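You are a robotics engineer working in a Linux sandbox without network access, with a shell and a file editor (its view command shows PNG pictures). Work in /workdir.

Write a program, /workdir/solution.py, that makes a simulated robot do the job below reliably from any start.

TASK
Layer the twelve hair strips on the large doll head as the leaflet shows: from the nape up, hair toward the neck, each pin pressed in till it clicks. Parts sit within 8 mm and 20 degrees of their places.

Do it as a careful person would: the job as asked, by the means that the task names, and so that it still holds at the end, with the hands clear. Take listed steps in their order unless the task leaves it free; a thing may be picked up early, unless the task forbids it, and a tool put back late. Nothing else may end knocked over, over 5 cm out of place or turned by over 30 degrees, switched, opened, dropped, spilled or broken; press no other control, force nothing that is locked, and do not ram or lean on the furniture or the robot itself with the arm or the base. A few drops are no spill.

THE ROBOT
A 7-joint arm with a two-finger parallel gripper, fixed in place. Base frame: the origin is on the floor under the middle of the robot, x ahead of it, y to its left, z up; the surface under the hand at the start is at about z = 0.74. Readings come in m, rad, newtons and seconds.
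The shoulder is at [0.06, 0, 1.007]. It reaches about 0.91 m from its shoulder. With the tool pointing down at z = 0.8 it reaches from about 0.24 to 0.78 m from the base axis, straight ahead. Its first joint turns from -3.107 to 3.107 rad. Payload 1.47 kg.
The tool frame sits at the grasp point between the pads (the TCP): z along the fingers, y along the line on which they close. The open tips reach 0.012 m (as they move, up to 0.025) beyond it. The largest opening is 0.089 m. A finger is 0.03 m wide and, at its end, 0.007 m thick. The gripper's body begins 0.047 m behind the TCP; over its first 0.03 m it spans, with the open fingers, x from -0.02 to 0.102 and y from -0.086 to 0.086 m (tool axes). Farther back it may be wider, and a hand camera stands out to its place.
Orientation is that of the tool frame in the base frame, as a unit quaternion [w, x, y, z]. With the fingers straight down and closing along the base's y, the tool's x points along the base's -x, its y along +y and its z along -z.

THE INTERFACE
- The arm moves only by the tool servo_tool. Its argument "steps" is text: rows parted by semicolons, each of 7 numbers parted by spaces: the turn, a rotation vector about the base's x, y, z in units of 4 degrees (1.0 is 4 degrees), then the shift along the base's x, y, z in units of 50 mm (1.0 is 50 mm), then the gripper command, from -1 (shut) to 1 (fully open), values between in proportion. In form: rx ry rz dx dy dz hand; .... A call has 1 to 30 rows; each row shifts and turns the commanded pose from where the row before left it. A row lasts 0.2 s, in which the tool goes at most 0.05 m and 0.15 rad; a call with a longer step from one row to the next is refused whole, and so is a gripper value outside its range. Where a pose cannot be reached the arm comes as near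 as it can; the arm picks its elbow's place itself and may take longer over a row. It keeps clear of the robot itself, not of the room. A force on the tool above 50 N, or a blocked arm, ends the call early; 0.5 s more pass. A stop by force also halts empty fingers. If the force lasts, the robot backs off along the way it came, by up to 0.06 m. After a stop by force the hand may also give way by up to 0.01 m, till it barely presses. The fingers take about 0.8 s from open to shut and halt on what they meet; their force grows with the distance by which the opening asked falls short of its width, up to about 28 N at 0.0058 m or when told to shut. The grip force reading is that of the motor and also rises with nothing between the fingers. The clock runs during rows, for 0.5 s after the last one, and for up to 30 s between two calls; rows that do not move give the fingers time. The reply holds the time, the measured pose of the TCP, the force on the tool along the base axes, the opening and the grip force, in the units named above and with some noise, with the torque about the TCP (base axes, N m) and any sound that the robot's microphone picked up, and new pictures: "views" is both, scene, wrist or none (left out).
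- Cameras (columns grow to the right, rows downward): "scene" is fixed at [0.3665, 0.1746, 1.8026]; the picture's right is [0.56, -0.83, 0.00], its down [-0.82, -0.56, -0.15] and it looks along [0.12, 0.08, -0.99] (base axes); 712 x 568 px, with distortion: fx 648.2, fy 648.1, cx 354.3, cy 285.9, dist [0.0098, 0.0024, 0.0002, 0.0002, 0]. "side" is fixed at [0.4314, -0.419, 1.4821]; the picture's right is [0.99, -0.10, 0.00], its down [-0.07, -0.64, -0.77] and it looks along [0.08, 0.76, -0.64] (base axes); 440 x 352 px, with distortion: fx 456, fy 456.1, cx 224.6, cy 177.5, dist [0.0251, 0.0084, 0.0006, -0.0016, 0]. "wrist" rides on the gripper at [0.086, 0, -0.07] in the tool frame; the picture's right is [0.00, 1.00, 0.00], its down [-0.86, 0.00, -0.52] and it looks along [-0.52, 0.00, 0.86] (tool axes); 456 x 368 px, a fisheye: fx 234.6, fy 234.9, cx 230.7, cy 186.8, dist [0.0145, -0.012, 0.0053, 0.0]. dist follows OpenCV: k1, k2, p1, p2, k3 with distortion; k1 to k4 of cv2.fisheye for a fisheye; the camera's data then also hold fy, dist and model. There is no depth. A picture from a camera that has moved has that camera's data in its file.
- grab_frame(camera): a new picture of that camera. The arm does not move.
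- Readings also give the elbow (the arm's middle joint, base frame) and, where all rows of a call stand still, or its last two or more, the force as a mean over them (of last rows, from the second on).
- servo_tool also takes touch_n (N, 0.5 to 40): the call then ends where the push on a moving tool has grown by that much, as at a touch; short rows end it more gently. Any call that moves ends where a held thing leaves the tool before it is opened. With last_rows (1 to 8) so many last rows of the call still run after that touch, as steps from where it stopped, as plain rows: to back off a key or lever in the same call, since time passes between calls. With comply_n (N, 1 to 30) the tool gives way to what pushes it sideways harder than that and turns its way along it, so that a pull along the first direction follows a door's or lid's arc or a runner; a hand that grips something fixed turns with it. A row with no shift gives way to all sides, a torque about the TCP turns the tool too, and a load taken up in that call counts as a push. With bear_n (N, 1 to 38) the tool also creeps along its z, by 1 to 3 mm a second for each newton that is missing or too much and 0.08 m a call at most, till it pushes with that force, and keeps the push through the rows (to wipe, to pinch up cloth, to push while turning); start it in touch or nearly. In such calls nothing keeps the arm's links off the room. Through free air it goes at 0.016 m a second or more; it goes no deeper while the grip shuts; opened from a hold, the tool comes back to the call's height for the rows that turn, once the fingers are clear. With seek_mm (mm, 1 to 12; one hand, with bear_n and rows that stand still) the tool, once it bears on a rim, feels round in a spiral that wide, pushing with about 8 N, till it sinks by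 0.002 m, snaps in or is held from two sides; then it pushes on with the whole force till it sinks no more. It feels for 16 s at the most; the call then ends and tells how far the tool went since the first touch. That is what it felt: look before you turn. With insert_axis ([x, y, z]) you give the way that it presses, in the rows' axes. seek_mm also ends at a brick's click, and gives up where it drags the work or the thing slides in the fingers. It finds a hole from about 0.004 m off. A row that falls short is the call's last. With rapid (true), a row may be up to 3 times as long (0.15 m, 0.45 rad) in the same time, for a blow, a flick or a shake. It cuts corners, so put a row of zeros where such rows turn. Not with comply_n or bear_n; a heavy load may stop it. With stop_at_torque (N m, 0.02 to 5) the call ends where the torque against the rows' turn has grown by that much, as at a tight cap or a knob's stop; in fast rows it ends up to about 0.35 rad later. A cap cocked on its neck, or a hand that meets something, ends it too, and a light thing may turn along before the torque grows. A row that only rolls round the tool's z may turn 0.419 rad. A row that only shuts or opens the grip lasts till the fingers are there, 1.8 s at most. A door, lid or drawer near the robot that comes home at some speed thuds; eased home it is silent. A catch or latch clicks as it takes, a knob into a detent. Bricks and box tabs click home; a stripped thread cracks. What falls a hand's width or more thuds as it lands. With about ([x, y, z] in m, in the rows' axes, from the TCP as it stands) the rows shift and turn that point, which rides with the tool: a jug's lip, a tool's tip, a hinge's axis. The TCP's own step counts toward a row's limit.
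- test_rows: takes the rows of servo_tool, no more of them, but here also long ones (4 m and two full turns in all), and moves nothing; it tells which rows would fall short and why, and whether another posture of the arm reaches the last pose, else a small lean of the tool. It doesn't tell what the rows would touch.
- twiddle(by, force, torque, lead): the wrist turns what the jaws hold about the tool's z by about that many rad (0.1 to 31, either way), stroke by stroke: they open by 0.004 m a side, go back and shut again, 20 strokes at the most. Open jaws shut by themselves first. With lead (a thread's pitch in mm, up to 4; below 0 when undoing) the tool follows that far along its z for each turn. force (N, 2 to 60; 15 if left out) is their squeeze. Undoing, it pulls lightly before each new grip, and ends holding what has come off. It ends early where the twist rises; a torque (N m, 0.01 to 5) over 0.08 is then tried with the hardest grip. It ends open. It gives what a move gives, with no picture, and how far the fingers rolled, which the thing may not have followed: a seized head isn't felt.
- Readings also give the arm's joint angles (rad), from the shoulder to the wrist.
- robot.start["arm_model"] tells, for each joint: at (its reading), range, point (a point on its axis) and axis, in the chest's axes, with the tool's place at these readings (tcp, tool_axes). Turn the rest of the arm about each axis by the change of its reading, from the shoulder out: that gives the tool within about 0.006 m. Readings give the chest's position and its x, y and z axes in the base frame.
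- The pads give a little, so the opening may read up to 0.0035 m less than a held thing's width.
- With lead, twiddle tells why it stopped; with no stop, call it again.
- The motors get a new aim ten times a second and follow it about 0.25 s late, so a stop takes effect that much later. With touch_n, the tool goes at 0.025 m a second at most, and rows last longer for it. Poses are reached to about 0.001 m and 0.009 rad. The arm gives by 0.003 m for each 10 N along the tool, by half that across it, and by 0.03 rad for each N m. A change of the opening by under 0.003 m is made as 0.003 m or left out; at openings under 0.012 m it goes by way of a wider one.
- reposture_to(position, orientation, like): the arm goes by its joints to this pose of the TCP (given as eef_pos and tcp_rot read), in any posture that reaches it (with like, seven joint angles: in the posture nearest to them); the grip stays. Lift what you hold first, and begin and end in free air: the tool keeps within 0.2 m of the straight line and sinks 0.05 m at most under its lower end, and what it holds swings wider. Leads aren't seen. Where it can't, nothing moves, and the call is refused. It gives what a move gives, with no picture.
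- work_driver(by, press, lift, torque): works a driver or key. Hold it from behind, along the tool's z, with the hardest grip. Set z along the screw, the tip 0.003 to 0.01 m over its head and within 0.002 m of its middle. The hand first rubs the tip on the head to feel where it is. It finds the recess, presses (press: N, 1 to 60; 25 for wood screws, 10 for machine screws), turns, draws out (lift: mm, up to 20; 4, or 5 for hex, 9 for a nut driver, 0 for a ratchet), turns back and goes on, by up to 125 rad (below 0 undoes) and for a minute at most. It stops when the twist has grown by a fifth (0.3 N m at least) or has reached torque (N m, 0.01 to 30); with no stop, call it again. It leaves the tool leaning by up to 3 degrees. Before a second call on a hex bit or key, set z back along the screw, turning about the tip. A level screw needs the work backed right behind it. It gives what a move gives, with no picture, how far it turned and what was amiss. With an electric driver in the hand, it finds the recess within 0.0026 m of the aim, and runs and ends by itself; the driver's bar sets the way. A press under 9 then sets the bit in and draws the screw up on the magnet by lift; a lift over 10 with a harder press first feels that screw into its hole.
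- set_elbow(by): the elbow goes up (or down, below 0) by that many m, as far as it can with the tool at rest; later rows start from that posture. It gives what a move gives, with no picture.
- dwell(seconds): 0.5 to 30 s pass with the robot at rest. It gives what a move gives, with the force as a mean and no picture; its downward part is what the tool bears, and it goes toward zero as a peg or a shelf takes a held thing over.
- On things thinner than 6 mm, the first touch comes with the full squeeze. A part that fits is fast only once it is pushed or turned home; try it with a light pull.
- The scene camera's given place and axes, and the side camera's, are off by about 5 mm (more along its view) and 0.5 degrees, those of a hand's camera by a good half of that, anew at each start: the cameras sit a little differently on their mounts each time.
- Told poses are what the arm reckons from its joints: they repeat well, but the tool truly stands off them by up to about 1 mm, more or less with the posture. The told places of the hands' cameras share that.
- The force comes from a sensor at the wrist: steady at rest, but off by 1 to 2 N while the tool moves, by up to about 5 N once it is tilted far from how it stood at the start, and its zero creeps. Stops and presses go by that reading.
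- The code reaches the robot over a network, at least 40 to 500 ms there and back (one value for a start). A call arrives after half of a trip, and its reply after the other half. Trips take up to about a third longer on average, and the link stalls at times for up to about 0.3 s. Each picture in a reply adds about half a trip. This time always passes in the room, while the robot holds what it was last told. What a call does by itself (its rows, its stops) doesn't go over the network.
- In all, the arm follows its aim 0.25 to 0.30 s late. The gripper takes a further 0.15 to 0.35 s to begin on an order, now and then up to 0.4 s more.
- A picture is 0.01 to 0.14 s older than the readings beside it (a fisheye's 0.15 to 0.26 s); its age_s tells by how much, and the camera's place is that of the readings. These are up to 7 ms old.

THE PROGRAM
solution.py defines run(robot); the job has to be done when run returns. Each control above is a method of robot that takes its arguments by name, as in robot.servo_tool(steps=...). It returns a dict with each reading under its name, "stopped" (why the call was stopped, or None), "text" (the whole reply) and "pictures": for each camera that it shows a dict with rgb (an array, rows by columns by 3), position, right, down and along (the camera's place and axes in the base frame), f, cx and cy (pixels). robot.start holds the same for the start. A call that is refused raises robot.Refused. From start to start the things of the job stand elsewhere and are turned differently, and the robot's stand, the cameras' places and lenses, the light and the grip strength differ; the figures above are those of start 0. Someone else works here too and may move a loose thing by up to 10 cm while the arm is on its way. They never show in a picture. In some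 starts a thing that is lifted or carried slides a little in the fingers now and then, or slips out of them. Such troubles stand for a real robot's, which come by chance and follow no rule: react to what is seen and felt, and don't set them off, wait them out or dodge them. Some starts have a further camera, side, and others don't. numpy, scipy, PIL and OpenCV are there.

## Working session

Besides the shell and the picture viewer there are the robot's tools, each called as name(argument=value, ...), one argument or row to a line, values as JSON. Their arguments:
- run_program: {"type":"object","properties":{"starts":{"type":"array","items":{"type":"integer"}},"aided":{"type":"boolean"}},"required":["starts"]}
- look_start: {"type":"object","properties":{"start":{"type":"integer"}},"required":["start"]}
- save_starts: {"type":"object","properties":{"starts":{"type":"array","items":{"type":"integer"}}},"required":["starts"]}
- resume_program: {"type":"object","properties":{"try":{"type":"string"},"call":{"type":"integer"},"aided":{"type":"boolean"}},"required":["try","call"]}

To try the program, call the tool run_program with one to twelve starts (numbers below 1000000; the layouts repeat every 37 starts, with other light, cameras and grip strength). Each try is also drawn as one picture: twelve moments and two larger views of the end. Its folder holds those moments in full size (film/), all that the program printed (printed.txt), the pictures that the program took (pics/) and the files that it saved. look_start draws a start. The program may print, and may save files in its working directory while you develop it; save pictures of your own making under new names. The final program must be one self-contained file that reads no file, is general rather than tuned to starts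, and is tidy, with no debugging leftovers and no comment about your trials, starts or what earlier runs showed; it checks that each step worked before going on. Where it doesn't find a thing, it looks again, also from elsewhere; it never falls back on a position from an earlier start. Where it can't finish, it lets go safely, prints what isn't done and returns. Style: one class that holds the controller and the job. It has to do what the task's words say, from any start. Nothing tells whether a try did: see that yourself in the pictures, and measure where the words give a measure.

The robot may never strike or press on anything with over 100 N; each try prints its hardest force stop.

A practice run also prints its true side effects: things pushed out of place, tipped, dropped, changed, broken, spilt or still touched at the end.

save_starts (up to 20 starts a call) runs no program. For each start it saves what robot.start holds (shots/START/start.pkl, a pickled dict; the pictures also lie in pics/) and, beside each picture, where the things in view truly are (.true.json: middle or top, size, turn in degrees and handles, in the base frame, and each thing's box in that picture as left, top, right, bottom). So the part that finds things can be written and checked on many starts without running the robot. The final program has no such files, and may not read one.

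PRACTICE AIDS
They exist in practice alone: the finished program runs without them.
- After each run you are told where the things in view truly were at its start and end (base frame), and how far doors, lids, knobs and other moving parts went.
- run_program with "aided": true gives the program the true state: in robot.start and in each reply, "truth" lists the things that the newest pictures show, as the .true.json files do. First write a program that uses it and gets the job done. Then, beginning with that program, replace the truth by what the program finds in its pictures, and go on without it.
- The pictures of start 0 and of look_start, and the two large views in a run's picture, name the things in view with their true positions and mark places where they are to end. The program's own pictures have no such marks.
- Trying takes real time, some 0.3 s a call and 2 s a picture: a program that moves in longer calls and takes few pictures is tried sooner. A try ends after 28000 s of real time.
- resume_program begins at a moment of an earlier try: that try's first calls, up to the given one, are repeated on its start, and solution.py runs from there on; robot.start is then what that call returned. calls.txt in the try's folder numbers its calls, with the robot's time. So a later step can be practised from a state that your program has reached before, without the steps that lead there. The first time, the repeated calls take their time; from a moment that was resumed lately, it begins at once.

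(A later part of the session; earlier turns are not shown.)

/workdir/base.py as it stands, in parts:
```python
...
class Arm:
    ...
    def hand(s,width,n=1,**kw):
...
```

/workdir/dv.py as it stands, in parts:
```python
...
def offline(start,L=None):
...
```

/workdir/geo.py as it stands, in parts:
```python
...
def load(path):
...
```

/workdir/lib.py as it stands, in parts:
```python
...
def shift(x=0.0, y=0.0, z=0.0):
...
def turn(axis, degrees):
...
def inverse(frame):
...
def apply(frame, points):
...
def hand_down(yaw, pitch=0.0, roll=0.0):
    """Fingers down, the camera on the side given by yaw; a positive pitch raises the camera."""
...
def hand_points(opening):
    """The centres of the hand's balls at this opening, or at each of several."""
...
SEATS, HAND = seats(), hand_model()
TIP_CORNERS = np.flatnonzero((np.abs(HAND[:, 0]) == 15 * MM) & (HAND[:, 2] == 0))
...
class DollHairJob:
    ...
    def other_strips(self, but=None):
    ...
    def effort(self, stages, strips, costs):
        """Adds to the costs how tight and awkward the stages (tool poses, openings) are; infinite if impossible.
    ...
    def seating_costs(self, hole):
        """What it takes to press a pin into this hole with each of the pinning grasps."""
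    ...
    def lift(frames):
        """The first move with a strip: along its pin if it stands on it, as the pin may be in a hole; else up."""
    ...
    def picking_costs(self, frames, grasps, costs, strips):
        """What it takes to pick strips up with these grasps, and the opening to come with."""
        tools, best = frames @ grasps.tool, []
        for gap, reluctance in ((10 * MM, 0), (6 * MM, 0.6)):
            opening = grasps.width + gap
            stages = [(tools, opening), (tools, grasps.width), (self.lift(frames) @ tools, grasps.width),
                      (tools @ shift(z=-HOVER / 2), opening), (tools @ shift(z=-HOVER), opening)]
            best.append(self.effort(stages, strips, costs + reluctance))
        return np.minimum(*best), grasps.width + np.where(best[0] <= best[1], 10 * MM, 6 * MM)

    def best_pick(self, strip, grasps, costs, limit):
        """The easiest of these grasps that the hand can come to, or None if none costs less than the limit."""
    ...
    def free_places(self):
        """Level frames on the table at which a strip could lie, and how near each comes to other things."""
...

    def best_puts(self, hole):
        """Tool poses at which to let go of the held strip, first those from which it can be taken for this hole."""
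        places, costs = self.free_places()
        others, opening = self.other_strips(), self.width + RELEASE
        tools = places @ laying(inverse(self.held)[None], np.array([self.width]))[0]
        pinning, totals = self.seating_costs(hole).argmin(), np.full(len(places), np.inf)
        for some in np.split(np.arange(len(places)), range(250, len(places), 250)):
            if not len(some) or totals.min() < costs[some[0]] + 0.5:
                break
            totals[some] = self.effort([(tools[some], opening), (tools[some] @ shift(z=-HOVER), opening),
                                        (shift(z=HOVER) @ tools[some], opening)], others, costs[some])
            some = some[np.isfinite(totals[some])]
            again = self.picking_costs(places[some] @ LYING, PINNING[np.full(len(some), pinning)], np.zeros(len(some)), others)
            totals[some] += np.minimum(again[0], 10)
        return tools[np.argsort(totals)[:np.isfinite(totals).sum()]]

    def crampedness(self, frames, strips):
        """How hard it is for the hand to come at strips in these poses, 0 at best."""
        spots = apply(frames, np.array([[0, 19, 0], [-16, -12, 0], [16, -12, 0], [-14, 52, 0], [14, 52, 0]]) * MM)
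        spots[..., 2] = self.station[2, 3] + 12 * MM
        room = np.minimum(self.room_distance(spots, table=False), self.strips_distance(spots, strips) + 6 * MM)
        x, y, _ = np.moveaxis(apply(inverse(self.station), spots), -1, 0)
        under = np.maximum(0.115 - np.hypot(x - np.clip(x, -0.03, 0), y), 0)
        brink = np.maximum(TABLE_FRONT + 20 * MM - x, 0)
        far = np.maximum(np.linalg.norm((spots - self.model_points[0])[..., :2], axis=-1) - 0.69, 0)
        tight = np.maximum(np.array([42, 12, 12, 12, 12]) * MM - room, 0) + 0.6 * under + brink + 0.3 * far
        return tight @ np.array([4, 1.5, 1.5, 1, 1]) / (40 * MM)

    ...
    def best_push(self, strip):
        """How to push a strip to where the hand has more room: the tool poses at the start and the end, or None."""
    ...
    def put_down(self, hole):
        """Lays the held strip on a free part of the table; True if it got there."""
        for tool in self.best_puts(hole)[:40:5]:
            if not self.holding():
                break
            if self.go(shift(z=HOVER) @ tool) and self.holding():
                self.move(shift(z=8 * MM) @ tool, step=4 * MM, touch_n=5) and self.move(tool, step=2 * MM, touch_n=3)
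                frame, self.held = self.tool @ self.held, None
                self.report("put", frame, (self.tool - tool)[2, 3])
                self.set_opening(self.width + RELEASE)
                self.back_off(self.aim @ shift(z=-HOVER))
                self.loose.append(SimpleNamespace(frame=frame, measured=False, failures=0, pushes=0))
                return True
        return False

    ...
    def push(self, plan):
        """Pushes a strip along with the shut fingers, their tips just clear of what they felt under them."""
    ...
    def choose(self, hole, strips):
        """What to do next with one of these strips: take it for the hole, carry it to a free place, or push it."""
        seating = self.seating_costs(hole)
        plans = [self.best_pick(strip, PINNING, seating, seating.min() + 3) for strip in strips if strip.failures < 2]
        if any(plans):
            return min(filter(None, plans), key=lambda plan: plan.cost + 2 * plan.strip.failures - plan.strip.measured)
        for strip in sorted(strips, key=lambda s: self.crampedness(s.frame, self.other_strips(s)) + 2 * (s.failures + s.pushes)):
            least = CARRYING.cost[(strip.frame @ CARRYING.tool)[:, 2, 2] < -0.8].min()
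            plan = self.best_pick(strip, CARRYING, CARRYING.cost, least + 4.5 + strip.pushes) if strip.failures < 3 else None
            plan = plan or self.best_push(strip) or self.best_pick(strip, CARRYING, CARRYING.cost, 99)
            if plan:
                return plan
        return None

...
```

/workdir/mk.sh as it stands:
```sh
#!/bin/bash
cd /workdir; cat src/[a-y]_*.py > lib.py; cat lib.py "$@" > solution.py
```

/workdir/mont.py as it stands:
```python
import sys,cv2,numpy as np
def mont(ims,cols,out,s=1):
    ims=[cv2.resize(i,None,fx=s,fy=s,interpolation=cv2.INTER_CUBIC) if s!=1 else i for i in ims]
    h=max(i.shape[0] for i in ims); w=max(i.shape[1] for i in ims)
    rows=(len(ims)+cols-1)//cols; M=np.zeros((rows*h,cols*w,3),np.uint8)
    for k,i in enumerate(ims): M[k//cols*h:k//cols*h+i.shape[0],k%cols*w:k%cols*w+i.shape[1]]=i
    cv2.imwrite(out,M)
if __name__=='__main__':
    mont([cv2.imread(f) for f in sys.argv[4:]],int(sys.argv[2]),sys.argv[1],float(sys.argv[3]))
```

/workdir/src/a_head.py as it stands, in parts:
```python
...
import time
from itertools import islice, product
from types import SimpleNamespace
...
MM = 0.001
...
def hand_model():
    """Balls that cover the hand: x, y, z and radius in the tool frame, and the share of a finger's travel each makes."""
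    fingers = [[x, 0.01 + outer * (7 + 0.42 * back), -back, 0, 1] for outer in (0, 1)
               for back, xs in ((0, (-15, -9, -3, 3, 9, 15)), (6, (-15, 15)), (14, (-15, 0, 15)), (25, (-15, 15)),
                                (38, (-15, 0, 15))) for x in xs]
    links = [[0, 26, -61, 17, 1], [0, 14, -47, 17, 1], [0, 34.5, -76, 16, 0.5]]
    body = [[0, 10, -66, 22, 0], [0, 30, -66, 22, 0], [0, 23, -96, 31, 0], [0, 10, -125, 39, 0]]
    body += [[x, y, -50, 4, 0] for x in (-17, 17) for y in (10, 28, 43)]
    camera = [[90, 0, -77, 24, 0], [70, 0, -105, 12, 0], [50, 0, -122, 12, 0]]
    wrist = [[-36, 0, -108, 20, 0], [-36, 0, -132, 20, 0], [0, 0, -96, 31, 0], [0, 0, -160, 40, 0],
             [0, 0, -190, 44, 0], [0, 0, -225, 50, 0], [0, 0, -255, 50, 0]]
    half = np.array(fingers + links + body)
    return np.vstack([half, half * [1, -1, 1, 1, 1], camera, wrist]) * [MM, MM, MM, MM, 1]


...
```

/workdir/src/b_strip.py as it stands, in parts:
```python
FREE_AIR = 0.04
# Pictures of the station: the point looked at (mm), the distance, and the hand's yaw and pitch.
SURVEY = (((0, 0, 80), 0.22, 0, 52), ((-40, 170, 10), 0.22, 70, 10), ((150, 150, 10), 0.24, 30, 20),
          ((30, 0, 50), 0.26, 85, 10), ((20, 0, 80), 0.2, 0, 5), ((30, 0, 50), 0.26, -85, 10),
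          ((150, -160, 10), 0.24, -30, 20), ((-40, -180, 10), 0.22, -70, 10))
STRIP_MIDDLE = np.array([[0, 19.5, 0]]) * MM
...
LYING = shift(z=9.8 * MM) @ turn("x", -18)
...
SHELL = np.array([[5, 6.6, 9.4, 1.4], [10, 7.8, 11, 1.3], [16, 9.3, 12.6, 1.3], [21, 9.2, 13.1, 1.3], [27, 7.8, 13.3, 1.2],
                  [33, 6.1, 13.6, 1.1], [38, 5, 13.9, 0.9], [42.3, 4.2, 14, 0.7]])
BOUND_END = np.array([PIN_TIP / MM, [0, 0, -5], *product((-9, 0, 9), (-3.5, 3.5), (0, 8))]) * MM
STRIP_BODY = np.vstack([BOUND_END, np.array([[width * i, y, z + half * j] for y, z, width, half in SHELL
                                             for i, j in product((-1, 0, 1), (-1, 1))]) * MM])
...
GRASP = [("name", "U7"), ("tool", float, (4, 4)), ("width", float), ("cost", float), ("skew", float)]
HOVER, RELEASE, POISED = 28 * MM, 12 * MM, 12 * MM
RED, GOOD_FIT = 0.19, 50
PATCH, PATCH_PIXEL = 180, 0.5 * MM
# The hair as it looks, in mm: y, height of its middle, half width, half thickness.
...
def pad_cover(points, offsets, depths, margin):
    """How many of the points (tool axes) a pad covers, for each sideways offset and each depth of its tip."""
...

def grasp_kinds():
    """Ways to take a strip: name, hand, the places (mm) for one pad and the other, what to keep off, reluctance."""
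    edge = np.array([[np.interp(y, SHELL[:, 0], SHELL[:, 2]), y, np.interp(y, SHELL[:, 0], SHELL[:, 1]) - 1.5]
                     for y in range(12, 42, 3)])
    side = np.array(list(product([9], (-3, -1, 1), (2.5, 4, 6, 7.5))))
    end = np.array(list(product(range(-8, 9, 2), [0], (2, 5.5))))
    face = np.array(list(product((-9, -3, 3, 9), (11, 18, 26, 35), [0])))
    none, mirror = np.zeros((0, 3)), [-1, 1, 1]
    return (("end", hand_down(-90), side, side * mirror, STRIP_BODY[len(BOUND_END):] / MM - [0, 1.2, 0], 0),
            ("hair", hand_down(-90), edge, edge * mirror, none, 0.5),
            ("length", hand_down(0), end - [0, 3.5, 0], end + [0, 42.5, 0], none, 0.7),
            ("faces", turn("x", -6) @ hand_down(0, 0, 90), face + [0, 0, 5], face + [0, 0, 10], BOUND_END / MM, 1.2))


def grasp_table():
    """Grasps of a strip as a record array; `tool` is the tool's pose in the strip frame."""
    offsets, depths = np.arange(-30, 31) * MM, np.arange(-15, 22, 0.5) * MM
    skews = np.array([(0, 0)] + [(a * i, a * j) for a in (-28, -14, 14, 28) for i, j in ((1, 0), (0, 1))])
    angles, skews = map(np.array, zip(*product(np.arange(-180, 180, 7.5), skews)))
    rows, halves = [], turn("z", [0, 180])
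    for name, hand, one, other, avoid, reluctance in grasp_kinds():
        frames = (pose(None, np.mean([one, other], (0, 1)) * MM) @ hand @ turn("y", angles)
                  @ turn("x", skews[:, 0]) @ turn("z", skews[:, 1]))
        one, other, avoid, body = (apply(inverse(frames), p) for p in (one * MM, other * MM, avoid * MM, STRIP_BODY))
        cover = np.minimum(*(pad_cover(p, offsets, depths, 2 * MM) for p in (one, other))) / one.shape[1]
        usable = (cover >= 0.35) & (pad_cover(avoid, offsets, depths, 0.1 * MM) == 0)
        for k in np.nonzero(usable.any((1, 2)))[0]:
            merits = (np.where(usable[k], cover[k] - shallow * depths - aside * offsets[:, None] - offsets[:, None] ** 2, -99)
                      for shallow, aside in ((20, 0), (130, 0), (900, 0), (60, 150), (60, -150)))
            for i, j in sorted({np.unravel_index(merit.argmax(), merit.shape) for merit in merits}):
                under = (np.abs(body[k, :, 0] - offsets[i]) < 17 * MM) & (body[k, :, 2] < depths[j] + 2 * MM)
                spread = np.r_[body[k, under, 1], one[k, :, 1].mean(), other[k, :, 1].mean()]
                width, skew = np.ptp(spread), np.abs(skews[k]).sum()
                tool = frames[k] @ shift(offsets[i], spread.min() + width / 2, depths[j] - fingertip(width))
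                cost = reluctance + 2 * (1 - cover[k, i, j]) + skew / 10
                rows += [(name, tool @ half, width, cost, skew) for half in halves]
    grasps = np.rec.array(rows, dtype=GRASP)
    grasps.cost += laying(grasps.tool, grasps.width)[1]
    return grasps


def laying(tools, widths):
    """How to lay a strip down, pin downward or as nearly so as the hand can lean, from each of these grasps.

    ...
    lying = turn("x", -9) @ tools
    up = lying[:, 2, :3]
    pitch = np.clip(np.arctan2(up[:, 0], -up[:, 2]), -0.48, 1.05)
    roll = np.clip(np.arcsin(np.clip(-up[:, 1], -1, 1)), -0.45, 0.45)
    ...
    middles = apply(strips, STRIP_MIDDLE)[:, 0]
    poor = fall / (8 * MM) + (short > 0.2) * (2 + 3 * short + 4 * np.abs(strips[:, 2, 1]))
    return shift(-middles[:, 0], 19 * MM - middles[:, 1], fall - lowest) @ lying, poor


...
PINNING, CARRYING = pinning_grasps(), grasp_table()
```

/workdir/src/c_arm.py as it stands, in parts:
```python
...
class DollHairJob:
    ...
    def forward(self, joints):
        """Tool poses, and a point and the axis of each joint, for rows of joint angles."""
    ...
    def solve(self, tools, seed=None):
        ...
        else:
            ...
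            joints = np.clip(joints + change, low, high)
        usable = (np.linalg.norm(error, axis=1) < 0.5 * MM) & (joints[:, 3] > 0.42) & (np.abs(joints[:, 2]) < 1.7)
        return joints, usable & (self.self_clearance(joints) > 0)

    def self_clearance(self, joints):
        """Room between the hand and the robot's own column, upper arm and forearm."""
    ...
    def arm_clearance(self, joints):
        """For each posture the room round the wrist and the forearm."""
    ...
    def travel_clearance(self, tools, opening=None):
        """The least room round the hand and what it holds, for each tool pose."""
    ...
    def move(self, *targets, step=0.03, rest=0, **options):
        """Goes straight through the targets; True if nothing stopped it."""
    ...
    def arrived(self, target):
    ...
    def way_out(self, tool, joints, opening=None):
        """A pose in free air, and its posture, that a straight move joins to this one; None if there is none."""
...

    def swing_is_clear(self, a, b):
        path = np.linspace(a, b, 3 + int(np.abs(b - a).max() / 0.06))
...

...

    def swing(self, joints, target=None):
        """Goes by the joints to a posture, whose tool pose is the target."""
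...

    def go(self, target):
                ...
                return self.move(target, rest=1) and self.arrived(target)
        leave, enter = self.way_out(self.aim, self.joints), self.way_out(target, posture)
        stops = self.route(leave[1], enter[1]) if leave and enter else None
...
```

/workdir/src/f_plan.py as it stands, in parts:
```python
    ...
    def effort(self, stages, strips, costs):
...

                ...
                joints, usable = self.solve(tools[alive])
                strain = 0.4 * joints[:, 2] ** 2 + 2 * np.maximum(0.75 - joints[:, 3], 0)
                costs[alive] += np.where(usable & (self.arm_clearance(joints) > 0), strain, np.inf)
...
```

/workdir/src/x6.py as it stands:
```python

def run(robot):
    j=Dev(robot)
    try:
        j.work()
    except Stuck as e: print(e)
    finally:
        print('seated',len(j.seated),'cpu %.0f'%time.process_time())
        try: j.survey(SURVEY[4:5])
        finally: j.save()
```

```bash
cd /workdir && python - <<'EOF'
import re
def sub(f,a,b):
    s=open(f).read(); assert s.count(a)==1,(f,a,s.count(a)); open(f,'w').write(s.replace(a,b))
# hand model
sub('src/a_head.py','links = [[0, 26, -61, 17, 1], [0, 14, -47, 17, 1], [0, 34.5, -76, 16, 0.5]]',
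 'links = [[x, y, z, radius, share] for x in (-6, 6) for y, z, radius, share in ((29, -61, 17, 1), (35, -76, 16, 0.5))]\n    links += [[0, 14, -47, 17, 1]]')
sub('src/a_head.py','body = [[0, 10, -66, 22, 0], [0, 30, -66, 22, 0], [0, 23, -96, 31, 0], [0, 10, -125, 39, 0]]',
 'body = [[0, 10, -66, 22, 0], [0, 30, -66, 22, 0], [0, 23, -96, 31, 0], [0, 10, -125, 39, 0]]\n    body += [[x, y, -90, 20, 0] for x in (-20, 20) for y in (12, 34)]')
sub('src/a_head.py','FREE_AIR = 0.04\n','''FREE_AIR = 0.04
# Changes of the shoulder and the elbow that raise the hand.
RAISES = np.array([[0, -shoulder, 0, elbow, 0, 0, 0] for shoulder, elbow in
                   ((0.1, 0), (0.2, -0.2), (0.25, 0.12), (0.45, 0), (0.5, 0.35), (0.8, 0.4))])
''')
# grasps
sub('src/b_strip.py','np.interp(y, SHELL[:, 0], SHELL[:, 1]) - 1.5]','np.interp(y, SHELL[:, 0], SHELL[:, 1]) - 0.7]')
sub('src/b_strip.py','(2.5, 4, 6, 7.5)','(2, 3.5, 5.5, 7)')
sub('src/b_strip.py','end - [0, 3.5, 0], end + [0, 42.5, 0], none, 0.7)','end - [0, 3.5, 0], end * [1, 1, 0] + [0, 42.5, 4.2], none, 0.7)')
sub('src/b_strip.py','for i, j in ((1, 0), (0, 1))])','for i, j in ((1, 0), (0, 1))]\n                     + [(-7, 0), (7, 0)])')
sub('src/b_strip.py','pad_cover(p, offsets, depths, 2 * MM) for p','pad_cover(p, offsets, depths - 1.5 * MM, 2 * MM) for p')
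sub('src/b_strip.py','def laying(tools, widths):','def laying(tools, widths, steepest=1.15):')
sub('src/b_strip.py','-0.48, 1.05)','-0.48, steepest)')
sub('src/b_strip.py','''    poor = fall / (8 * MM) + (short > 0.2) * (2 + 3 * short + 4 * np.abs(strips[:, 2, 1]))
''','''    upended = np.abs(strips[:, 2, 1])
    falls_back = strips[:, 2, 2] < 0.8 * upended - 0.15
    poor = fall / (8 * MM) + (short > 0.2) * (2 + 3 * short + 4 * upended) + 7 * falls_back
''')
# arm
sub('src/c_arm.py','''        usable = (np.linalg.norm(error, axis=1) < 0.5 * MM) & (joints[:, 3] > 0.42) & (np.abs(joints[:, 2]) < 1.7)
        return joints, usable & (self.self_clearance(joints) > 0)
''','''        usable = np.linalg.norm(error, axis=1) < 0.5 * MM
        if seed is None:
            usable &= (joints[:, 3] > 0.42) & (np.abs(joints[:, 2]) < 1.7) & (self.self_clearance(joints) > 0)
        return joints, usable
''')
s=open('src/c_arm.py').read()
a=s.index('    def swing_is_clear'); b=s.index('    def swing(')
s=s[:a]+'''    def posture_clearance(self, joints):
        room = np.minimum(self.travel_clearance(self.forward(joints)[0]), self.self_clearance(joints) + FREE_AIR)
        return room if self.station is None else np.minimum(room, self.arm_clearance(joints) + 0.5 * FREE_AIR)

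    def swing_is_clear(self, a, b):
        room = self.posture_clearance(np.linspace(a, b, 3 + int(np.abs(b - a).max() / 0.05)))
        return room.min() >= min(0.6 * FREE_AIR, room[0] - MM, room[-1] - MM)

    def route(self, a, b):
        """Postures through which the arm swings clear from a to b; None if none is found."""
        if self.swing_is_clear(a, b):
            return [b]
        stops = (np.array([a, (a + b) / 2, b])[:, None] + RAISES).reshape(-1, 7)
        stops = np.clip(stops, self.limits[:, 0] + 0.1, self.limits[:, 1] - 0.1)
        stops = np.vstack([a, b, stops[self.posture_clearance(stops) > FREE_AIR]])
        between = range(2, len(stops))
        paths = [[0, k, 1] for k in between] + [[0, *pair, 1] for pair in permutations(between, 2)]
        is_clear = cache(lambda i, j: self.swing_is_clear(stops[i], stops[j]))
        for path in sorted(paths, key=lambda path: len(path) + np.abs(np.diff(stops[path], axis=0)).sum()):
            if all(map(is_clear, path[:-1], path[1:])):
                return stops[path[1:]]
        return None

'''+s[b:]
a=s.index('        leave, enter = self.way_out')
s=s[:a]+'''        leave = self.way_out(self.aim, self.joints)
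        if leave and leave[0] is not self.aim:
            self.move(leave[0])
        enter, posture = self.way_out(target, posture) or (target, posture)
        for _ in range(4):
            stops = self.route(self.joints, posture)
            if stops is None or not self.swing(stops[0], enter if len(stops) == 1 else None):
                break
            if len(stops) == 1:
                return enter is target or (self.move(target, rest=1) and self.arrived(target))
        return False
'''
open('src/c_arm.py','w').write(s)
sub('src/a_head.py','from itertools import islice, product','from functools import cache\nfrom itertools import islice, permutations, product')
sub('src/f_plan.py','strain = 0.4 * joints[:, 2] ** 2 + 2 * np.maximum(0.75 - joints[:, 3], 0)',
 'strain = 0.4 * joints[:, 2] ** 2 + 2 * np.maximum([0.75, 0.5] - joints[:, [3, 5]], 0).sum(1)\n                strain += np.maximum(np.abs(joints[:, 4]) - 1, 0)')
EOF
python --version; ./mk.sh src/dev.py src/x6.py; cat t15.py t16.py
```

```text
Python 3.13.15
from dv import *
lay=pickle.load(open('lay.pkl','rb'))
lean=np.degrees(np.arctan2(-PINNING.tool[:,1,2],-PINNING.tool[:,2,2]))
for s in range(37):
    j=offline(s); j.station=lay[s]['station']; out=[]
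    for k in range(12):
        j.seated=list(range(k)); c=j.seating_costs(k)
        if c.min()>1.2: out.append('%d:%.1f@%.0f'%(k,c.min(),lean[c.argmin()]))
    S=j.station; b=np.degrees(np.arctan2(S[1,3],S[0,3]-0.06))-np.degrees(np.arctan2(S[1,0],S[0,0]))
    if out: print(s,'r %.2f off %.0f'%(np.hypot(S[0,3]-0.06,S[1,3]),b),*out)
s=18; j=offline(s); j.station=lay[s]['station']
for k in (9,11):
  for h,o in ((0,18),(0,25),(22,25)):
    j.seated=list(range(k)); T=j.seat_pose(k,h*MM)@PINNING.tool[::2]; q,u=j.solve(T)
    print(k,h,o,u*1,q[:,3].round(2),*[(x*1e3).round(1) for x in j.hand_clearance(T,o*MM,j.other_strips())],(j.arm_clearance(q)*1e3).round())
from dv import *
import time
lay=pickle.load(open('lay.pkl','rb'))
for s in map(int,sys.argv[1:]):
    j=offline(s); j.report=lambda *a:None; j.station=lay[s]['station']; j.loose=[SimpleNamespace(frame=f,failures=0,pushes=0,measured=False) for f in lay[s]['strips']]; out=[]
    for n in range(30):
        k=len(j.seated)
        if k==12: break
        t0=time.time(); p=j.choose(k,j.loose)
        if p is None: out.append('NONE'); break
        st=p.strip; tilt=np.degrees(np.arccos(st.frame[2,2]))
        if p.grasp is None:
            f=st.frame[None]; way=(p.end-p.start)[:3,3]; L=np.linalg.norm(way)
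            for d in np.arange(1,L/0.005+0.5)*0.005: e=(pose(None,way/L*d)@p.start)[None]; f=j.pushed(f,e,way[None]/L)[0]
            w=lambda f:'%d,%d'%tuple(apply(inverse(j.station)@f,STRIP_MIDDLE)[0,:2]*1e3); out.append('push%.0f(%s>%s %.0fs)'%(tilt,w(st.frame),w(f[0]),time.time()-t0)); st.frame=f[0]; st.pushes+=1; continue
        j.loose=[x for x in j.loose if x is not st]
        if p.grasp.name=='pinning': j.seated.append(k); out.append('%d:%.0f'%(k,np.degrees(np.arctan2(-p.grasp.tool[1,2],-p.grasp.tool[2,2])))); continue
        j.held=inverse(p.grasp.tool); j.width=p.grasp.width; t1=time.time(); T=j.best_puts(k)
        if not len(T): out.append('NOPUT'); break
        F=T[0]@j.held; j.held=None; t2=np.degrees(np.arccos(F[2,2]))
        c=apply(F,STRIP_MIDDLE)[0]; yaw=np.degrees(np.arctan2(-F[0,1],F[1,1])); base=shift(c[0],c[1],0.74)@turn('z',yaw)@shift(y=-0.019)
        if t2<25: fr=base@LYING
        else:
            R=turn('y',-74.5*np.sign(F[2,0]))@turn('x',6); R=shift(z=-apply(R,STRIP_BODY)[:,2].min())@R; fr=base@R
        j.loose.append(SimpleNamespace(frame=fr,failures=0,pushes=0,measured=False))
        out.append('[%.0f>%.0f %s%d c%.1f %.1fs+%.1fs]'%(tilt,t2,p.grasp.name,p.grasp.skew,p.cost,t1-t0,time.time()-t1))
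    print('L%d'%s,' '.join(out),flush=True)Traceback (most recent call last):
  File "<stdin>", line 9, in <module>
  File "<stdin>", line 3, in sub
AssertionError: ('src/a_head.py', 'FREE_AIR = 0.04\n', 0)
```

```bash
cd /workdir && cat > ed.py <<'EOF'
import glob
def sub(a,b):
    hits=[f for f in sorted(glob.glob('src/[a-h]_*.py'))+['src/dev.py'] if a in open(f).read()]
    assert len(hits)==1,(a,hits); s=open(hits[0]).read(); assert s.count(a)==1,(a,s.count(a)); open(hits[0],'w').write(s.replace(a,b))
def between(a,z,b):
    "replace from a up to (not including) z; z=None: to the end of the file"
    hits=[f for f in sorted(glob.glob('src/[a-h]_*.py'))+['src/dev.py'] if a in open(f).read()]
    assert len(hits)==1,(a,hits); s=open(hits[0]).read(); assert s.count(a)==1,a
    i=s.index(a); j=len(s) if z is None else s.index(z,i); open(hits[0],'w').write(s[:i]+b+s[j:])
EOF
python - <<'EOF'
from ed import *
sub('FREE_AIR = 0.04\n','''FREE_AIR = 0.04
# Changes of the shoulder and the elbow that raise the hand.
RAISES = np.array([[0, -shoulder, 0, elbow, 0, 0, 0] for shoulder, elbow in
                   ((0.1, 0), (0.2, -0.2), (0.25, 0.12), (0.45, 0), (0.5, 0.35), (0.8, 0.4))])
''')
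sub('np.interp(y, SHELL[:, 0], SHELL[:, 1]) - 1.5]','np.interp(y, SHELL[:, 0], SHELL[:, 1]) - 0.7]')
sub('(2.5, 4, 6, 7.5)','(2, 3.5, 5.5, 7)')
sub('end - [0, 3.5, 0], end + [0, 42.5, 0], none, 0.7)','end - [0, 3.5, 0], end * [1, 1, 0] + [0, 42.5, 4.2], none, 0.7)')
sub('for i, j in ((1, 0), (0, 1))])','for i, j in ((1, 0), (0, 1))]\n                     + [(-7, 0), (7, 0)])')
sub('pad_cover(p, offsets, depths, 2 * MM) for p','pad_cover(p, offsets, depths - 1.5 * MM, 2 * MM) for p')
sub('def laying(tools, widths):','def laying(tools, widths, steepest=1.15):')
sub('-0.48, 1.05)','-0.48, steepest)')
sub('''    poor = fall / (8 * MM) + (short > 0.2) * (2 + 3 * short + 4 * np.abs(strips[:, 2, 1]))
''','''    upended = np.abs(strips[:, 2, 1])
    falls_back = strips[:, 2, 2] < 0.8 * upended - 0.15
    poor = fall / (8 * MM) + (short > 0.2) * (2 + 3 * short + 4 * upended) + 7 * falls_back
''')
sub('''        usable = (np.linalg.norm(error, axis=1) < 0.5 * MM) & (joints[:, 3] > 0.42) & (np.abs(joints[:, 2]) < 1.7)
        return joints, usable & (self.self_clearance(joints) > 0)
''','''        usable = np.linalg.norm(error, axis=1) < 0.5 * MM
        if seed is None:
            usable &= (joints[:, 3] > 0.42) & (np.abs(joints[:, 2]) < 1.7) & (self.self_clearance(joints) > 0)
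        return joints, usable
''')
between('    def swing_is_clear','    def swing(','''    def posture_clearance(self, joints):
        room = np.minimum(self.travel_clearance(self.forward(joints)[0]), self.self_clearance(joints) + FREE_AIR)
        return room if self.station is None else np.minimum(room, self.arm_clearance(joints) + 0.5 * FREE_AIR)

    def swing_is_clear(self, a, b):
        room = self.posture_clearance(np.linspace(a, b, 3 + int(np.abs(b - a).max() / 0.05)))
        return room.min() >= min(0.6 * FREE_AIR, room[0] - MM, room[-1] - MM)

    def route(self, a, b):
        """Postures through which the arm swings clear from a to b; None if none is found."""
        if self.swing_is_clear(a, b):
            return [b]
        stops = (np.array([a, (a + b) / 2, b])[:, None] + RAISES).reshape(-1, 7)
        stops = np.clip(stops, self.limits[:, 0] + 0.1, self.limits[:, 1] - 0.1)
        stops = np.vstack([a, b, stops[self.posture_clearance(stops) > FREE_AIR]])
        between = range(2, len(stops))
        paths = [[0, k, 1] for k in between] + [[0, *pair, 1] for pair in permutations(between, 2)]
        is_clear = cache(lambda i, j: self.swing_is_clear(stops[i], stops[j]))
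        for path in sorted(paths, key=lambda path: len(path) + np.abs(np.diff(stops[path], axis=0)).sum()):
            if all(map(is_clear, path[:-1], path[1:])):
                return stops[path[1:]]
        return None

''')
between('        leave, enter = self.way_out',None,'''        leave = self.way_out(self.aim, self.joints)
        if leave and leave[0] is not self.aim:
            self.move(leave[0])
        enter, posture = self.way_out(target, posture) or (target, posture)
        for _ in range(4):
            stops = self.route(self.joints, posture)
            if stops is None or not self.swing(stops[0], enter if len(stops) == 1 else None):
                break
            if len(stops) == 1:
                return enter is target or (self.move(target, rest=1) and self.arrived(target))
        return False
''')
sub('from itertools import islice, product','from functools import cache\nfrom itertools import islice, permutations, product')
sub('strain = 0.4 * joints[:, 2] ** 2 + 2 * np.maximum(0.75 - joints[:, 3], 0)',
 'strain = 0.4 * joints[:, 2] ** 2 + 2 * np.maximum([0.75, 0.5] - joints[:, [3, 5]], 0).sum(1)\n                strain += np.maximum(np.abs(joints[:, 4]) - 1, 0)')
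EOF
./mk.sh src/dev.py src/x6.py; export OMP_NUM_THREADS=1; time python t15.py | head -40 | cut -c1-150
cat > t28.py <<'EOF'
from dv import *
lay=pickle.load(open('lay.pkl','rb'))
print(len(CARRYING))
j=offline(1); j.station=lay[1]['station']
def rest(R): return shift(z=-apply(R,STRIP_BODY)[:,2].min())@R
for name,R in [('flip',rest(turn('y',180)@turn('x',-7.5))),('74',rest(turn('y',74.5)@turn('x',6))),('47',rest(turn('y',46)@turn('x',-8)))]:
  print(name,(apply(R,STRIP_BODY)[[0,2,3,4,5,-1,-2,-25,-26],2]*1e3).round(1))
  for yaw in range(0,360,60):
    F=j.station@shift(0.15,0.0)@turn('z',yaw)@shift(y=-0.019)@R
    st=SimpleNamespace(frame=F,failures=0,pushes=0,measured=False); j.loose=[st]
    p=j.choose(0,[st])
    if p.grasp is None: print(yaw,'push'); continue
    j.held=inverse(p.grasp.tool); j.width=p.grasp.width; j.loose=[]; T=j.best_puts(0); G=T[0]@j.held; j.held=None
    print(yaw,p.grasp.name,p.grasp.skew,'c%.1f'%p.cost,'pitch %.0f'%np.degrees(np.arcsin(p.start[2,0])),'tips z',((apply(p.start,hand_points(p.grasp.width)[TIP_CORNERS])[[0,1,4,5],2]-0.74)*1e3).round(1),'put tilt %.0f pitch %.0f fall %.1f n %d'%(np.degrees(np.arccos(G[2,2])),np.degrees(np.arcsin(T[0][2,0])),(apply(G,STRIP_BODY)[:,2].min()-0.74)*1e3,len(T)))
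EOF
python t28.py
```

```text
3 r 0.57 off -6 9:1.5@21
6 r 0.54 off -17 9:1.5@21
11 r 0.57 off -44 2:1.9@-7 9:6.4@49
12 r 0.51 off -24 9:1.2@21
17 r 0.51 off -24 9:1.2@21
18 r 0.60 off 24 10:1.2@21 11:4.9@42
19 r 0.57 off 9 11:2.1@28
21 r 0.59 off -20 9:3.4@35
23 r 0.56 off -22 9:2.5@28
24 r 0.58 off 9 11:2.1@28
27 r 0.52 off -28 9:1.5@21
29 r 0.50 off -35 2:1.5@-7 9:1.3@21
31 r 0.54 off 15 11:1.2@21
32 r 0.57 off -1 9:1.2@21 11:1.2@21
33 r 0.54 off 15 11:1.2@21
9 0 18 [0 0 0 1 1 1 1 1 1 1] [0.3  0.3  0.3  0.71 1.1  1.35 1.54 1.7  1.83 1.93] [1.5 3.3 4.1 4.  3.8 3.6 3.4 3.2 3.1 3.1] [33.3 35.  36.4 37.2 37.6 3
9 0 25 [0 0 0 1 1 1 1 1 1 1] [0.3  0.3  0.3  0.71 1.1  1.35 1.54 1.7  1.83 1.93] [2.2 4.  4.8 4.6 4.4 4.2 4.  3.9 3.8 3.7] [34.2 35.9 37.2 38.1 38.5 3
9 22 25 [0 0 0 0 1 1 1 1 1 1] [0.3  0.3  0.3  0.39 0.98 1.26 1.47 1.64 1.78 1.89] [23.2 25.6 25.9 26.1 26.1 25.9 25.8 25.6 25.5 25.4] [55.3 57.2 58.6 
11 0 18 [0 0 0 0 0 0 0 0 1 1] [0.3  0.3  0.3  0.3  0.3  0.3  0.3  0.26 0.81 1.09] [1.5 3.3 4.1 4.  3.8 3.6 3.4 3.2 3.1 3.1] [27.  28.2 29.3 29.8 29.8 
11 0 25 [0 0 0 0 0 0 0 0 1 1] [0.3  0.3  0.3  0.3  0.3  0.3  0.3  0.26 0.81 1.09] [2.2 3.1 3.8 4.5 4.4 4.2 4.  3.9 3.8 3. ] [27.3 28.4 29.5 29.8 29.6 
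11 22 25 [0 0 0 0 0 0 0 0 0 1] [0.3  0.3  0.3  0.3  0.3  0.3  0.3  0.3  0.39 0.93] [18.8 20.3 21.  20.8 20.6 20.4 20.3 20.3 20.4 20.4] [55.3 57.2 58.6
14984
flip [18.6  8.   0.   8.9  0.9  9.1 10.5  0.8  3.3]
0 push
60 push
120 push
180 push
240 push
300 push
74 [ 8.6 20.  22.1 20.1 22.3  0.4  0.   2.1  1.4]
0 length 0.0 c2.5 pitch 0 tips z [6.3 6.5 7.6 7.8] put tilt 13 pitch 64 fall 1.7 n 12
60 length 0.0 c2.2 pitch 0 tips z [6.3 6.5 7.6 7.8] put tilt 13 pitch 64 fall 1.7 n 12
120 length 7.0 c2.8 pitch 0 tips z [ 5.   5.2 12.1 12.4] put tilt 13 pitch 65 fall 1.3 n 46
180 push
240 length 0.0 c2.7 pitch 0 tips z [6.3 6.5 7.6 7.8] put tilt 13 pitch 64 fall 1.7 n 12
300 length 0.0 c2.2 pitch 0 tips z [6.3 6.5 7.6 7.8] put tilt 13 pitch 64 fall 1.7 n 12
47 [ 4.7 18.6 24.1 17.9 23.4  1.   0.   7.5  5.7]
0 length 0.0 c2.9 pitch -1 tips z [14.2 13.5  9.7  9. ] put tilt 9 pitch 44 fall 7.9 n 27
60 length 0.0 c2.5 pitch 9 tips z [ 6.6 11.2 11.1 15.6] put tilt 13 pitch -27 fall 4.7 n 54
120 length 0.0 c2.9 pitch -1 tips z [14.2 13.5  9.7  9. ] put tilt 9 pitch 44 fall 7.9 n 27
180 length 0.0 c2.5 pitch 9 tips z [ 6.6 11.2 11.1 15.6] put tilt 13 pitch -27 fall 4.7 n 54
240 length 0.0 c2.5 pitch 9 tips z [ 6.6 11.2 11.1 15.6] put tilt 13 pitch -27 fall 4.7 n 54
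300 length 0.0 c2.4 pitch 29 tips z [ 8.6 23.   4.2 18.5] put tilt 13 pitch 64 fall 1.7 n 12
real	1m16.808s
user	1m14.499s
sys	0m0.478s
```

```bash
cd /workdir && cat > t29.py <<'EOF'
from dv import *
def rest(R): return shift(z=-apply(R,STRIP_BODY)[:,2].min())@R
R=rest(turn('y',180)@turn('x',-7.5)); C=CARRYING; T=R@C.tool
P=apply(T,hand_points(C.width+6*MM)); room=P[...,2]-HAND[:,3]; f=room[:,HAND[:,3]==0].min(1); h=room[:,HAND[:,3]>0].min(1)
f2=apply(T,hand_points(C.width))[...,2][:,HAND[:,3]==0].min(1)
print('least',C.cost[T[:,2,2]<-0.8].min())
ok=np.flatnonzero((np.minimum(f,f2)>0.0003)&(h>0.003)&(T[:,2,2]<-0.3))
L=laying(C.tool,C.width)[0]@inverse(C.tool)
for k in ok[np.argsort(C.cost[ok])][:16]:
    print(C.name[k],C.skew[k],'c%.1f'%C.cost[k],'pitch %.0f roll %.0f'%tuple(np.degrees(np.arcsin(T[k,2,:2]))),'f %.1f %.1f h %.1f'%(f[k]*1e3,f2[k]*1e3,h[k]*1e3),'tilt %.0f up %.2f'%(np.degrees(np.arccos(L[k,2,2])),L[k,2,1]))
print()
ok=np.flatnonzero((C.name=='length')&(np.abs(np.degrees(np.arcsin(T[:,2,0]))+22)<5)&(T[:,2,2]<0)&(np.abs(T[:,2,1])<0.05)&(C.skew==7))
for k in ok[np.argsort(C.cost[ok])][:8]:
    print(C.name[k],C.skew[k],'c%.1f'%C.cost[k],'pitch %.0f roll %.0f'%tuple(np.degrees(np.arcsin(T[k,2,:2]))),'f %.1f %.1f h %.1f'%(f[k]*1e3,f2[k]*1e3,h[k]*1e3),'tilt %.0f up %.2f'%(np.degrees(np.arccos(L[k,2,2])),L[k,2,1]))
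EOF
OMP_NUM_THREADS=1 python t29.py
```

```text
least 8.672200901249385
length 7.0 c17.9 pitch -7 roll 1 f 1.7 0.8 h 33.2 tilt 107 up 0.01
length 7.0 c17.9 pitch -7 roll -1 f 1.7 0.8 h 33.2 tilt 107 up 0.01
length 7.0 c18.2 pitch -0 roll 1 f 3.6 2.8 h 33.6 tilt 114 up 0.02
length 0.0 c18.2 pitch -0 roll 8 f 1.1 0.6 h 29.8 tilt 114 up -0.16
end 0.0 c18.5 pitch 68 roll -0 f 1.2 1.2 h 12.7 tilt 92 up -1.00
end 0.0 c18.6 pitch -30 roll -0 f 0.7 0.6 h 27.4 tilt 92 up -1.00
end 0.0 c19.0 pitch 60 roll -0 f 1.0 1.0 h 20.5 tilt 100 up -0.98
end 0.0 c19.0 pitch -23 roll -0 f 1.0 0.9 h 33.2 tilt 99 up -0.99
hair 0.0 c19.3 pitch 68 roll 0 f 2.9 2.8 h 14.2 tilt 77 up 0.98
end 0.0 c19.3 pitch 53 roll -0 f 1.0 0.9 h 24.5 tilt 107 up -0.95
length 7.0 c19.6 pitch 7 roll -1 f 1.7 0.8 h 33.2 tilt 145 up 0.07
length 7.0 c19.6 pitch 7 roll 1 f 1.7 0.8 h 33.2 tilt 145 up 0.07
end 0.0 c19.6 pitch 0 roll -0 f 2.4 2.3 h 32.4 tilt 160 up -0.34
end 0.0 c19.6 pitch -0 roll 0 f 2.4 2.3 h 32.4 tilt 122 up -0.85
end 0.0 c19.7 pitch 30 roll -0 f 0.7 0.6 h 31.9 tilt 130 up -0.77
hair 0.0 c19.8 pitch 60 roll 0 f 2.2 2.0 h 21.7 tilt 85 up 1.00

length 7.0 c9.3 pitch -22 roll 1 f -8.1 -8.9 h 23.9 tilt 92 up 0.01
length 7.0 c9.3 pitch -22 roll -1 f -8.1 -8.9 h 23.9 tilt 92 up 0.01
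length 7.0 c9.6 pitch -22 roll -1 f -10.1 -10.8 h 22.0 tilt 92 up 0.01
length 7.0 c9.6 pitch -22 roll 1 f -10.1 -10.8 h 22.0 tilt 92 up 0.01
length 7.0 c9.8 pitch -22 roll 1 f -4.0 -4.8 h 28.1 tilt 92 up 0.01
length 7.0 c9.8 pitch -22 roll -1 f -4.0 -4.8 h 28.1 tilt 92 up 0.01
length 7.0 c10.1 pitch -22 roll 1 f -2.6 -3.4 h 29.5 tilt 92 up 0.01
length 7.0 c10.1 pitch -22 roll -1 f -2.6 -3.4 h 29.5 tilt 92 up 0.01
```

```bash
cd /workdir && python - <<'EOF'
from ed import *
between('def grasp_kinds():','def grasp_table','''def grasp_kinds():
    """Ways to take a strip: name, hand, the places (mm) for one pad and the other, the share of them
    that a pad has to cover, what to keep off, and reluctance."""
    edge = np.array([[np.interp(y, SHELL[:, 0], SHELL[:, 2]), y, np.interp(y, SHELL[:, 0], SHELL[:, 1]) - 0.7]
                     for y in range(12, 42, 3)])
    side = np.array(list(product([9], (-3, -1, 1), (2, 3.5, 5.5, 7))))
    front, tips = (np.array(list(product(range(-8, 9, 2), [y], zs))) for y, zs in ((-3.5, (1, 7)), (42.5, (3.7, 4.7))))
    face = np.array(list(product((-9, -3, 3, 9), (11, 18, 26, 35), [0])))
    none, mirror = np.zeros((0, 3)), [-1, 1, 1]
    return (("end", hand_down(-90), side, side * mirror, 0.35, STRIP_BODY[len(BOUND_END):] / MM - [0, 1.2, 0], 0),
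            ("hair", hand_down(-90), edge, edge * mirror, 0.35, none, 0.5),
            ("length", hand_down(0), front, tips, 0.2, none, 0.5),
            ("faces", turn("x", -6) @ hand_down(0, 0, 90), face + [0, 0, 5], face + [0, 0, 10], 0.35, BOUND_END / MM, 1.2))


''')
sub('for name, hand, one, other, avoid, reluctance in','for name, hand, one, other, least, avoid, reluctance in')
sub('(cover >= 0.35)','(cover >= least)')
sub('((20, 0), (130, 0), (900, 0), (60, 150), (60, -150))','((20, 0), (130, 0), (900, 0), (60, 150), (60, -150), (300, 120), (300, -120))')
EOF
./mk.sh src/dev.py src/x6.py; export OMP_NUM_THREADS=1; python t29.py | head -12; time python t28.py
```

```text
least 8.529086995058371
length 7.0 c10.6 pitch 66 roll 5 f 1.9 1.8 h 15.2 tilt 85 up -0.00
length 7.0 c10.6 pitch 66 roll -5 f 1.9 1.8 h 15.2 tilt 85 up -0.00
length 7.0 c10.7 pitch -30 roll -1 f 1.7 0.9 h 27.3 tilt 84 up -0.00
length 7.0 c10.7 pitch -30 roll 1 f 1.7 0.9 h 27.3 tilt 84 up -0.00
length 14.0 c11.1 pitch -31 roll 0 f 1.9 1.0 h 24.4 tilt 85 up -0.25
length 14.0 c11.1 pitch -31 roll -0 f 1.9 1.0 h 24.4 tilt 85 up -0.25
length 7.0 c11.4 pitch 59 roll -4 f 1.3 1.0 h 20.6 tilt 93 up 0.01
length 7.0 c11.4 pitch 59 roll 4 f 1.3 1.0 h 20.6 tilt 93 up 0.01
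length 7.0 c11.6 pitch -22 roll -1 f 2.4 1.6 h 34.4 tilt 92 up 0.01
length 7.0 c11.6 pitch -22 roll 1 f 2.4 1.6 h 34.4 tilt 92 up 0.01
length 7.0 c11.8 pitch -37 roll 2 f 0.9 0.3 h 11.8 tilt 77 up -0.01
19764
flip [18.6  8.   0.   8.9  0.9  9.1 10.5  0.8  3.3]
0 push
60 push
120 push
180 push
240 push
300 push
74 [ 8.6 20.  22.1 20.1 22.3  0.4  0.   2.1  1.4]
0 length 0.0 c2.2 pitch 0 tips z [10.4 10.6 11.6 11.9] put tilt 13 pitch 64 fall 0.7 n 13
60 length 0.0 c2.2 pitch 0 tips z [10.4 10.6 11.6 11.9] put tilt 13 pitch 64 fall 0.7 n 13
120 length 0.0 c2.6 pitch 0 tips z [14.8 15.  16.1 16.3] put tilt 13 pitch 64 fall 2.7 n 13
180 push
240 length 0.0 c2.4 pitch 0 tips z [14.8 15.  16.1 16.3] put tilt 13 pitch 64 fall 2.7 n 13
300 length 0.0 c2.2 pitch 0 tips z [10.4 10.6 11.6 11.9] put tilt 13 pitch 64 fall 0.7 n 13
47 [ 4.7 18.6 24.1 17.9 23.4  1.   0.   7.5  5.7]
0 length 0.0 c2.2 pitch -1 tips z [15.6 14.9 11.1 10.4] put tilt 9 pitch 44 fall 1.1 n 25
60 length 0.0 c2.2 pitch 16 tips z [ 4.6 13.   9.1 17.4] put tilt 9 pitch -27 fall 0.7 n 55
120 length 0.0 c2.2 pitch 6 tips z [14.8 18.  10.3 13.5] put tilt 9 pitch 52 fall 1.2 n 23
180 length 0.0 c2.2 pitch 9 tips z [ 7.6 12.2 12.1 16.6] put tilt 13 pitch -27 fall 0.7 n 56
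240 length 0.0 c2.2 pitch 9 tips z [ 7.6 12.2 12.1 16.6] put tilt 13 pitch -27 fall 0.7 n 56
300 length 0.0 c2.2 pitch -1 tips z [15.6 14.9 11.1 10.4] put tilt 9 pitch 44 fall 1.1 n 25
real	1m11.345s
user	1m5.448s
sys	0m1.658s
```

```bash
cd /workdir && python - <<'EOF'
from ed import *
sub('cost = reluctance + 2 * (1 - cover[k, i, j]) + skew / 10','cost = reluctance + 3 * (1 - cover[k, i, j]) + skew / 10')
sub('poor = fall / (8 * MM)','poor = fall / (10 * MM)')
sub('''            stages = [(tools, opening), (tools, grasps.width), (self.lift(frames) @ tools, grasps.width),
                      (tools @ shift(z=-HOVER / 2), opening), (tools @ shift(z=-HOVER), opening)]''',
'''            stages = [(tools, opening), (shift(z=MM) @ tools, grasps.width), (self.lift(frames) @ tools, grasps.width),
                      (tools @ shift(z=-HOVER / 2), opening), (tools @ shift(z=-HOVER), opening)]''')
between('    def best_puts(self, hole):','    def crampedness','''    def best_puts(self, hole, steepest):
        """Tool poses at which to let go of the held strip, first those from which it can be taken for this hole."""
        places, costs = self.free_places()
        others, opening = self.other_strips(), self.width + RELEASE
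        tools = places @ laying(inverse(self.held)[None], np.array([self.width]), steepest)[0]
        pinning, totals = self.seating_costs(hole).argmin(), np.full(len(places), np.inf)
        for some in np.split(np.arange(len(places)), range(250, len(places), 250)):
            if not len(some) or totals.min() < costs[some[0]] + 0.5:
                break
            totals[some] = self.effort([(tools[some], opening), (tools[some] @ shift(z=-HOVER), opening),
                                        (shift(z=HOVER) @ tools[some], opening)], others, costs[some])
            some = some[np.isfinite(totals[some])]
            again = self.picking_costs(places[some] @ LYING, PINNING[np.full(len(some), pinning)], np.zeros(len(some)), others)
            totals[some] += np.minimum(again[0], 10)
        return tools[np.argsort(totals)[:np.isfinite(totals).sum()]]

''')
sub('def laying(tools, widths, steepest=1.15):','def laying(tools, widths, steepest=PUT_PITCHES[0]):')
sub('HOVER, RELEASE, POISED = 28 * MM, 12 * MM, 12 * MM\n','HOVER, RELEASE, POISED = 28 * MM, 12 * MM, 12 * MM\nPUT_PITCHES = (1.15, 0.9, 0.4)\n')
sub('        for tool in self.best_puts(hole)[:40:5]:\n','        for tool in (tool for steepest in PUT_PITCHES for tool in self.best_puts(hole, steepest)[:16:3]):\n')
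between('            plan = plan or self.best_push(strip)','            if plan:','''            push = None if plan else self.best_push(strip)
            if not plan and (push is None or push.cost > -1):
                plan = self.best_pick(strip, CARRYING, CARRYING.cost, 99)
            plan = plan or push
''')
sub('least + 4.5 + strip.pushes','least + 5 + strip.pushes')
EOF
sed -i 's/j.best_puts(0)/j.best_puts(0,1.15)/' t28.py; sed -i 's/j.best_puts(k)/j.best_puts(k,1.15)/' t16.py
./mk.sh src/dev.py src/x6.py; export OMP_NUM_THREADS=1; time python -c "import lib"; time python t28.py
```

```text
19764
flip [18.6  8.   0.   8.9  0.9  9.1 10.5  0.8  3.3]
0 length 7.0 c19.3 pitch -7 tips z [5.6 1.8 6.1 2.2] put tilt 107 pitch 66 fall 4.5 n 44
60 length 7.0 c13.4 pitch -22 tips z [13.9  2.6 13.1  1.7] put tilt 92 pitch 66 fall 15.5 n 9
120 length 7.0 c13.4 pitch -22 tips z [13.1  1.7 13.9  2.6] put tilt 92 pitch 66 fall 15.5 n 10
180 length 7.0 c18.3 pitch -0 tips z [4.1 4.1 3.7 3.7] put tilt 114 pitch 66 fall 4.3 n 50
240 length 7.0 c13.9 pitch -22 tips z [13.1  1.7 13.9  2.6] put tilt 92 pitch 66 fall 15.5 n 10
300 length 7.0 c13.9 pitch -22 tips z [13.9  2.6 13.1  1.7] put tilt 92 pitch 66 fall 15.5 n 9
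74 [ 8.6 20.  22.1 20.1 22.3  0.4  0.   2.1  1.4]
0 length 0.0 c3.0 pitch 0 tips z [10.4 10.6 11.6 11.9] put tilt 13 pitch 64 fall 0.7 n 13
60 length 0.0 c2.9 pitch 0 tips z [10.4 10.6 11.6 11.9] put tilt 13 pitch 64 fall 0.7 n 13
120 length 0.0 c3.3 pitch 0 tips z [14.8 15.  16.1 16.3] put tilt 13 pitch 64 fall 2.7 n 13
180 length 0.0 c7.6 pitch 7 tips z [13.8 17.5 12.5 16.2] put tilt 41 pitch -27 fall 0.7 n 52
240 length 0.0 c3.2 pitch 0 tips z [14.8 15.  16.1 16.3] put tilt 13 pitch 64 fall 2.7 n 13
300 length 0.0 c2.9 pitch 0 tips z [10.4 10.6 11.6 11.9] put tilt 13 pitch 64 fall 0.7 n 13
47 [ 4.7 18.6 24.1 17.9 23.4  1.   0.   7.5  5.7]
0 length 0.0 c3.0 pitch -1 tips z [15.6 14.9 11.1 10.4] put tilt 9 pitch 44 fall 1.1 n 25
60 length 0.0 c2.9 pitch 16 tips z [ 4.6 13.   9.1 17.4] put tilt 9 pitch -27 fall 0.7 n 55
120 length 0.0 c3.0 pitch 6 tips z [14.8 18.  10.3 13.5] put tilt 9 pitch 52 fall 1.2 n 23
180 length 0.0 c2.9 pitch 9 tips z [ 7.6 12.2 12.1 16.6] put tilt 13 pitch -27 fall 0.7 n 56
240 length 0.0 c2.9 pitch 9 tips z [ 7.6 12.2 12.1 16.6] put tilt 13 pitch -27 fall 0.7 n 56
300 length 0.0 c3.0 pitch -1 tips z [15.6 14.9 11.1 10.4] put tilt 9 pitch 44 fall 1.1 n 25
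real	0m5.072s
user	0m3.987s
sys	0m0.543s

real	1m17.447s
user	1m14.294s
sys	0m1.544s
```

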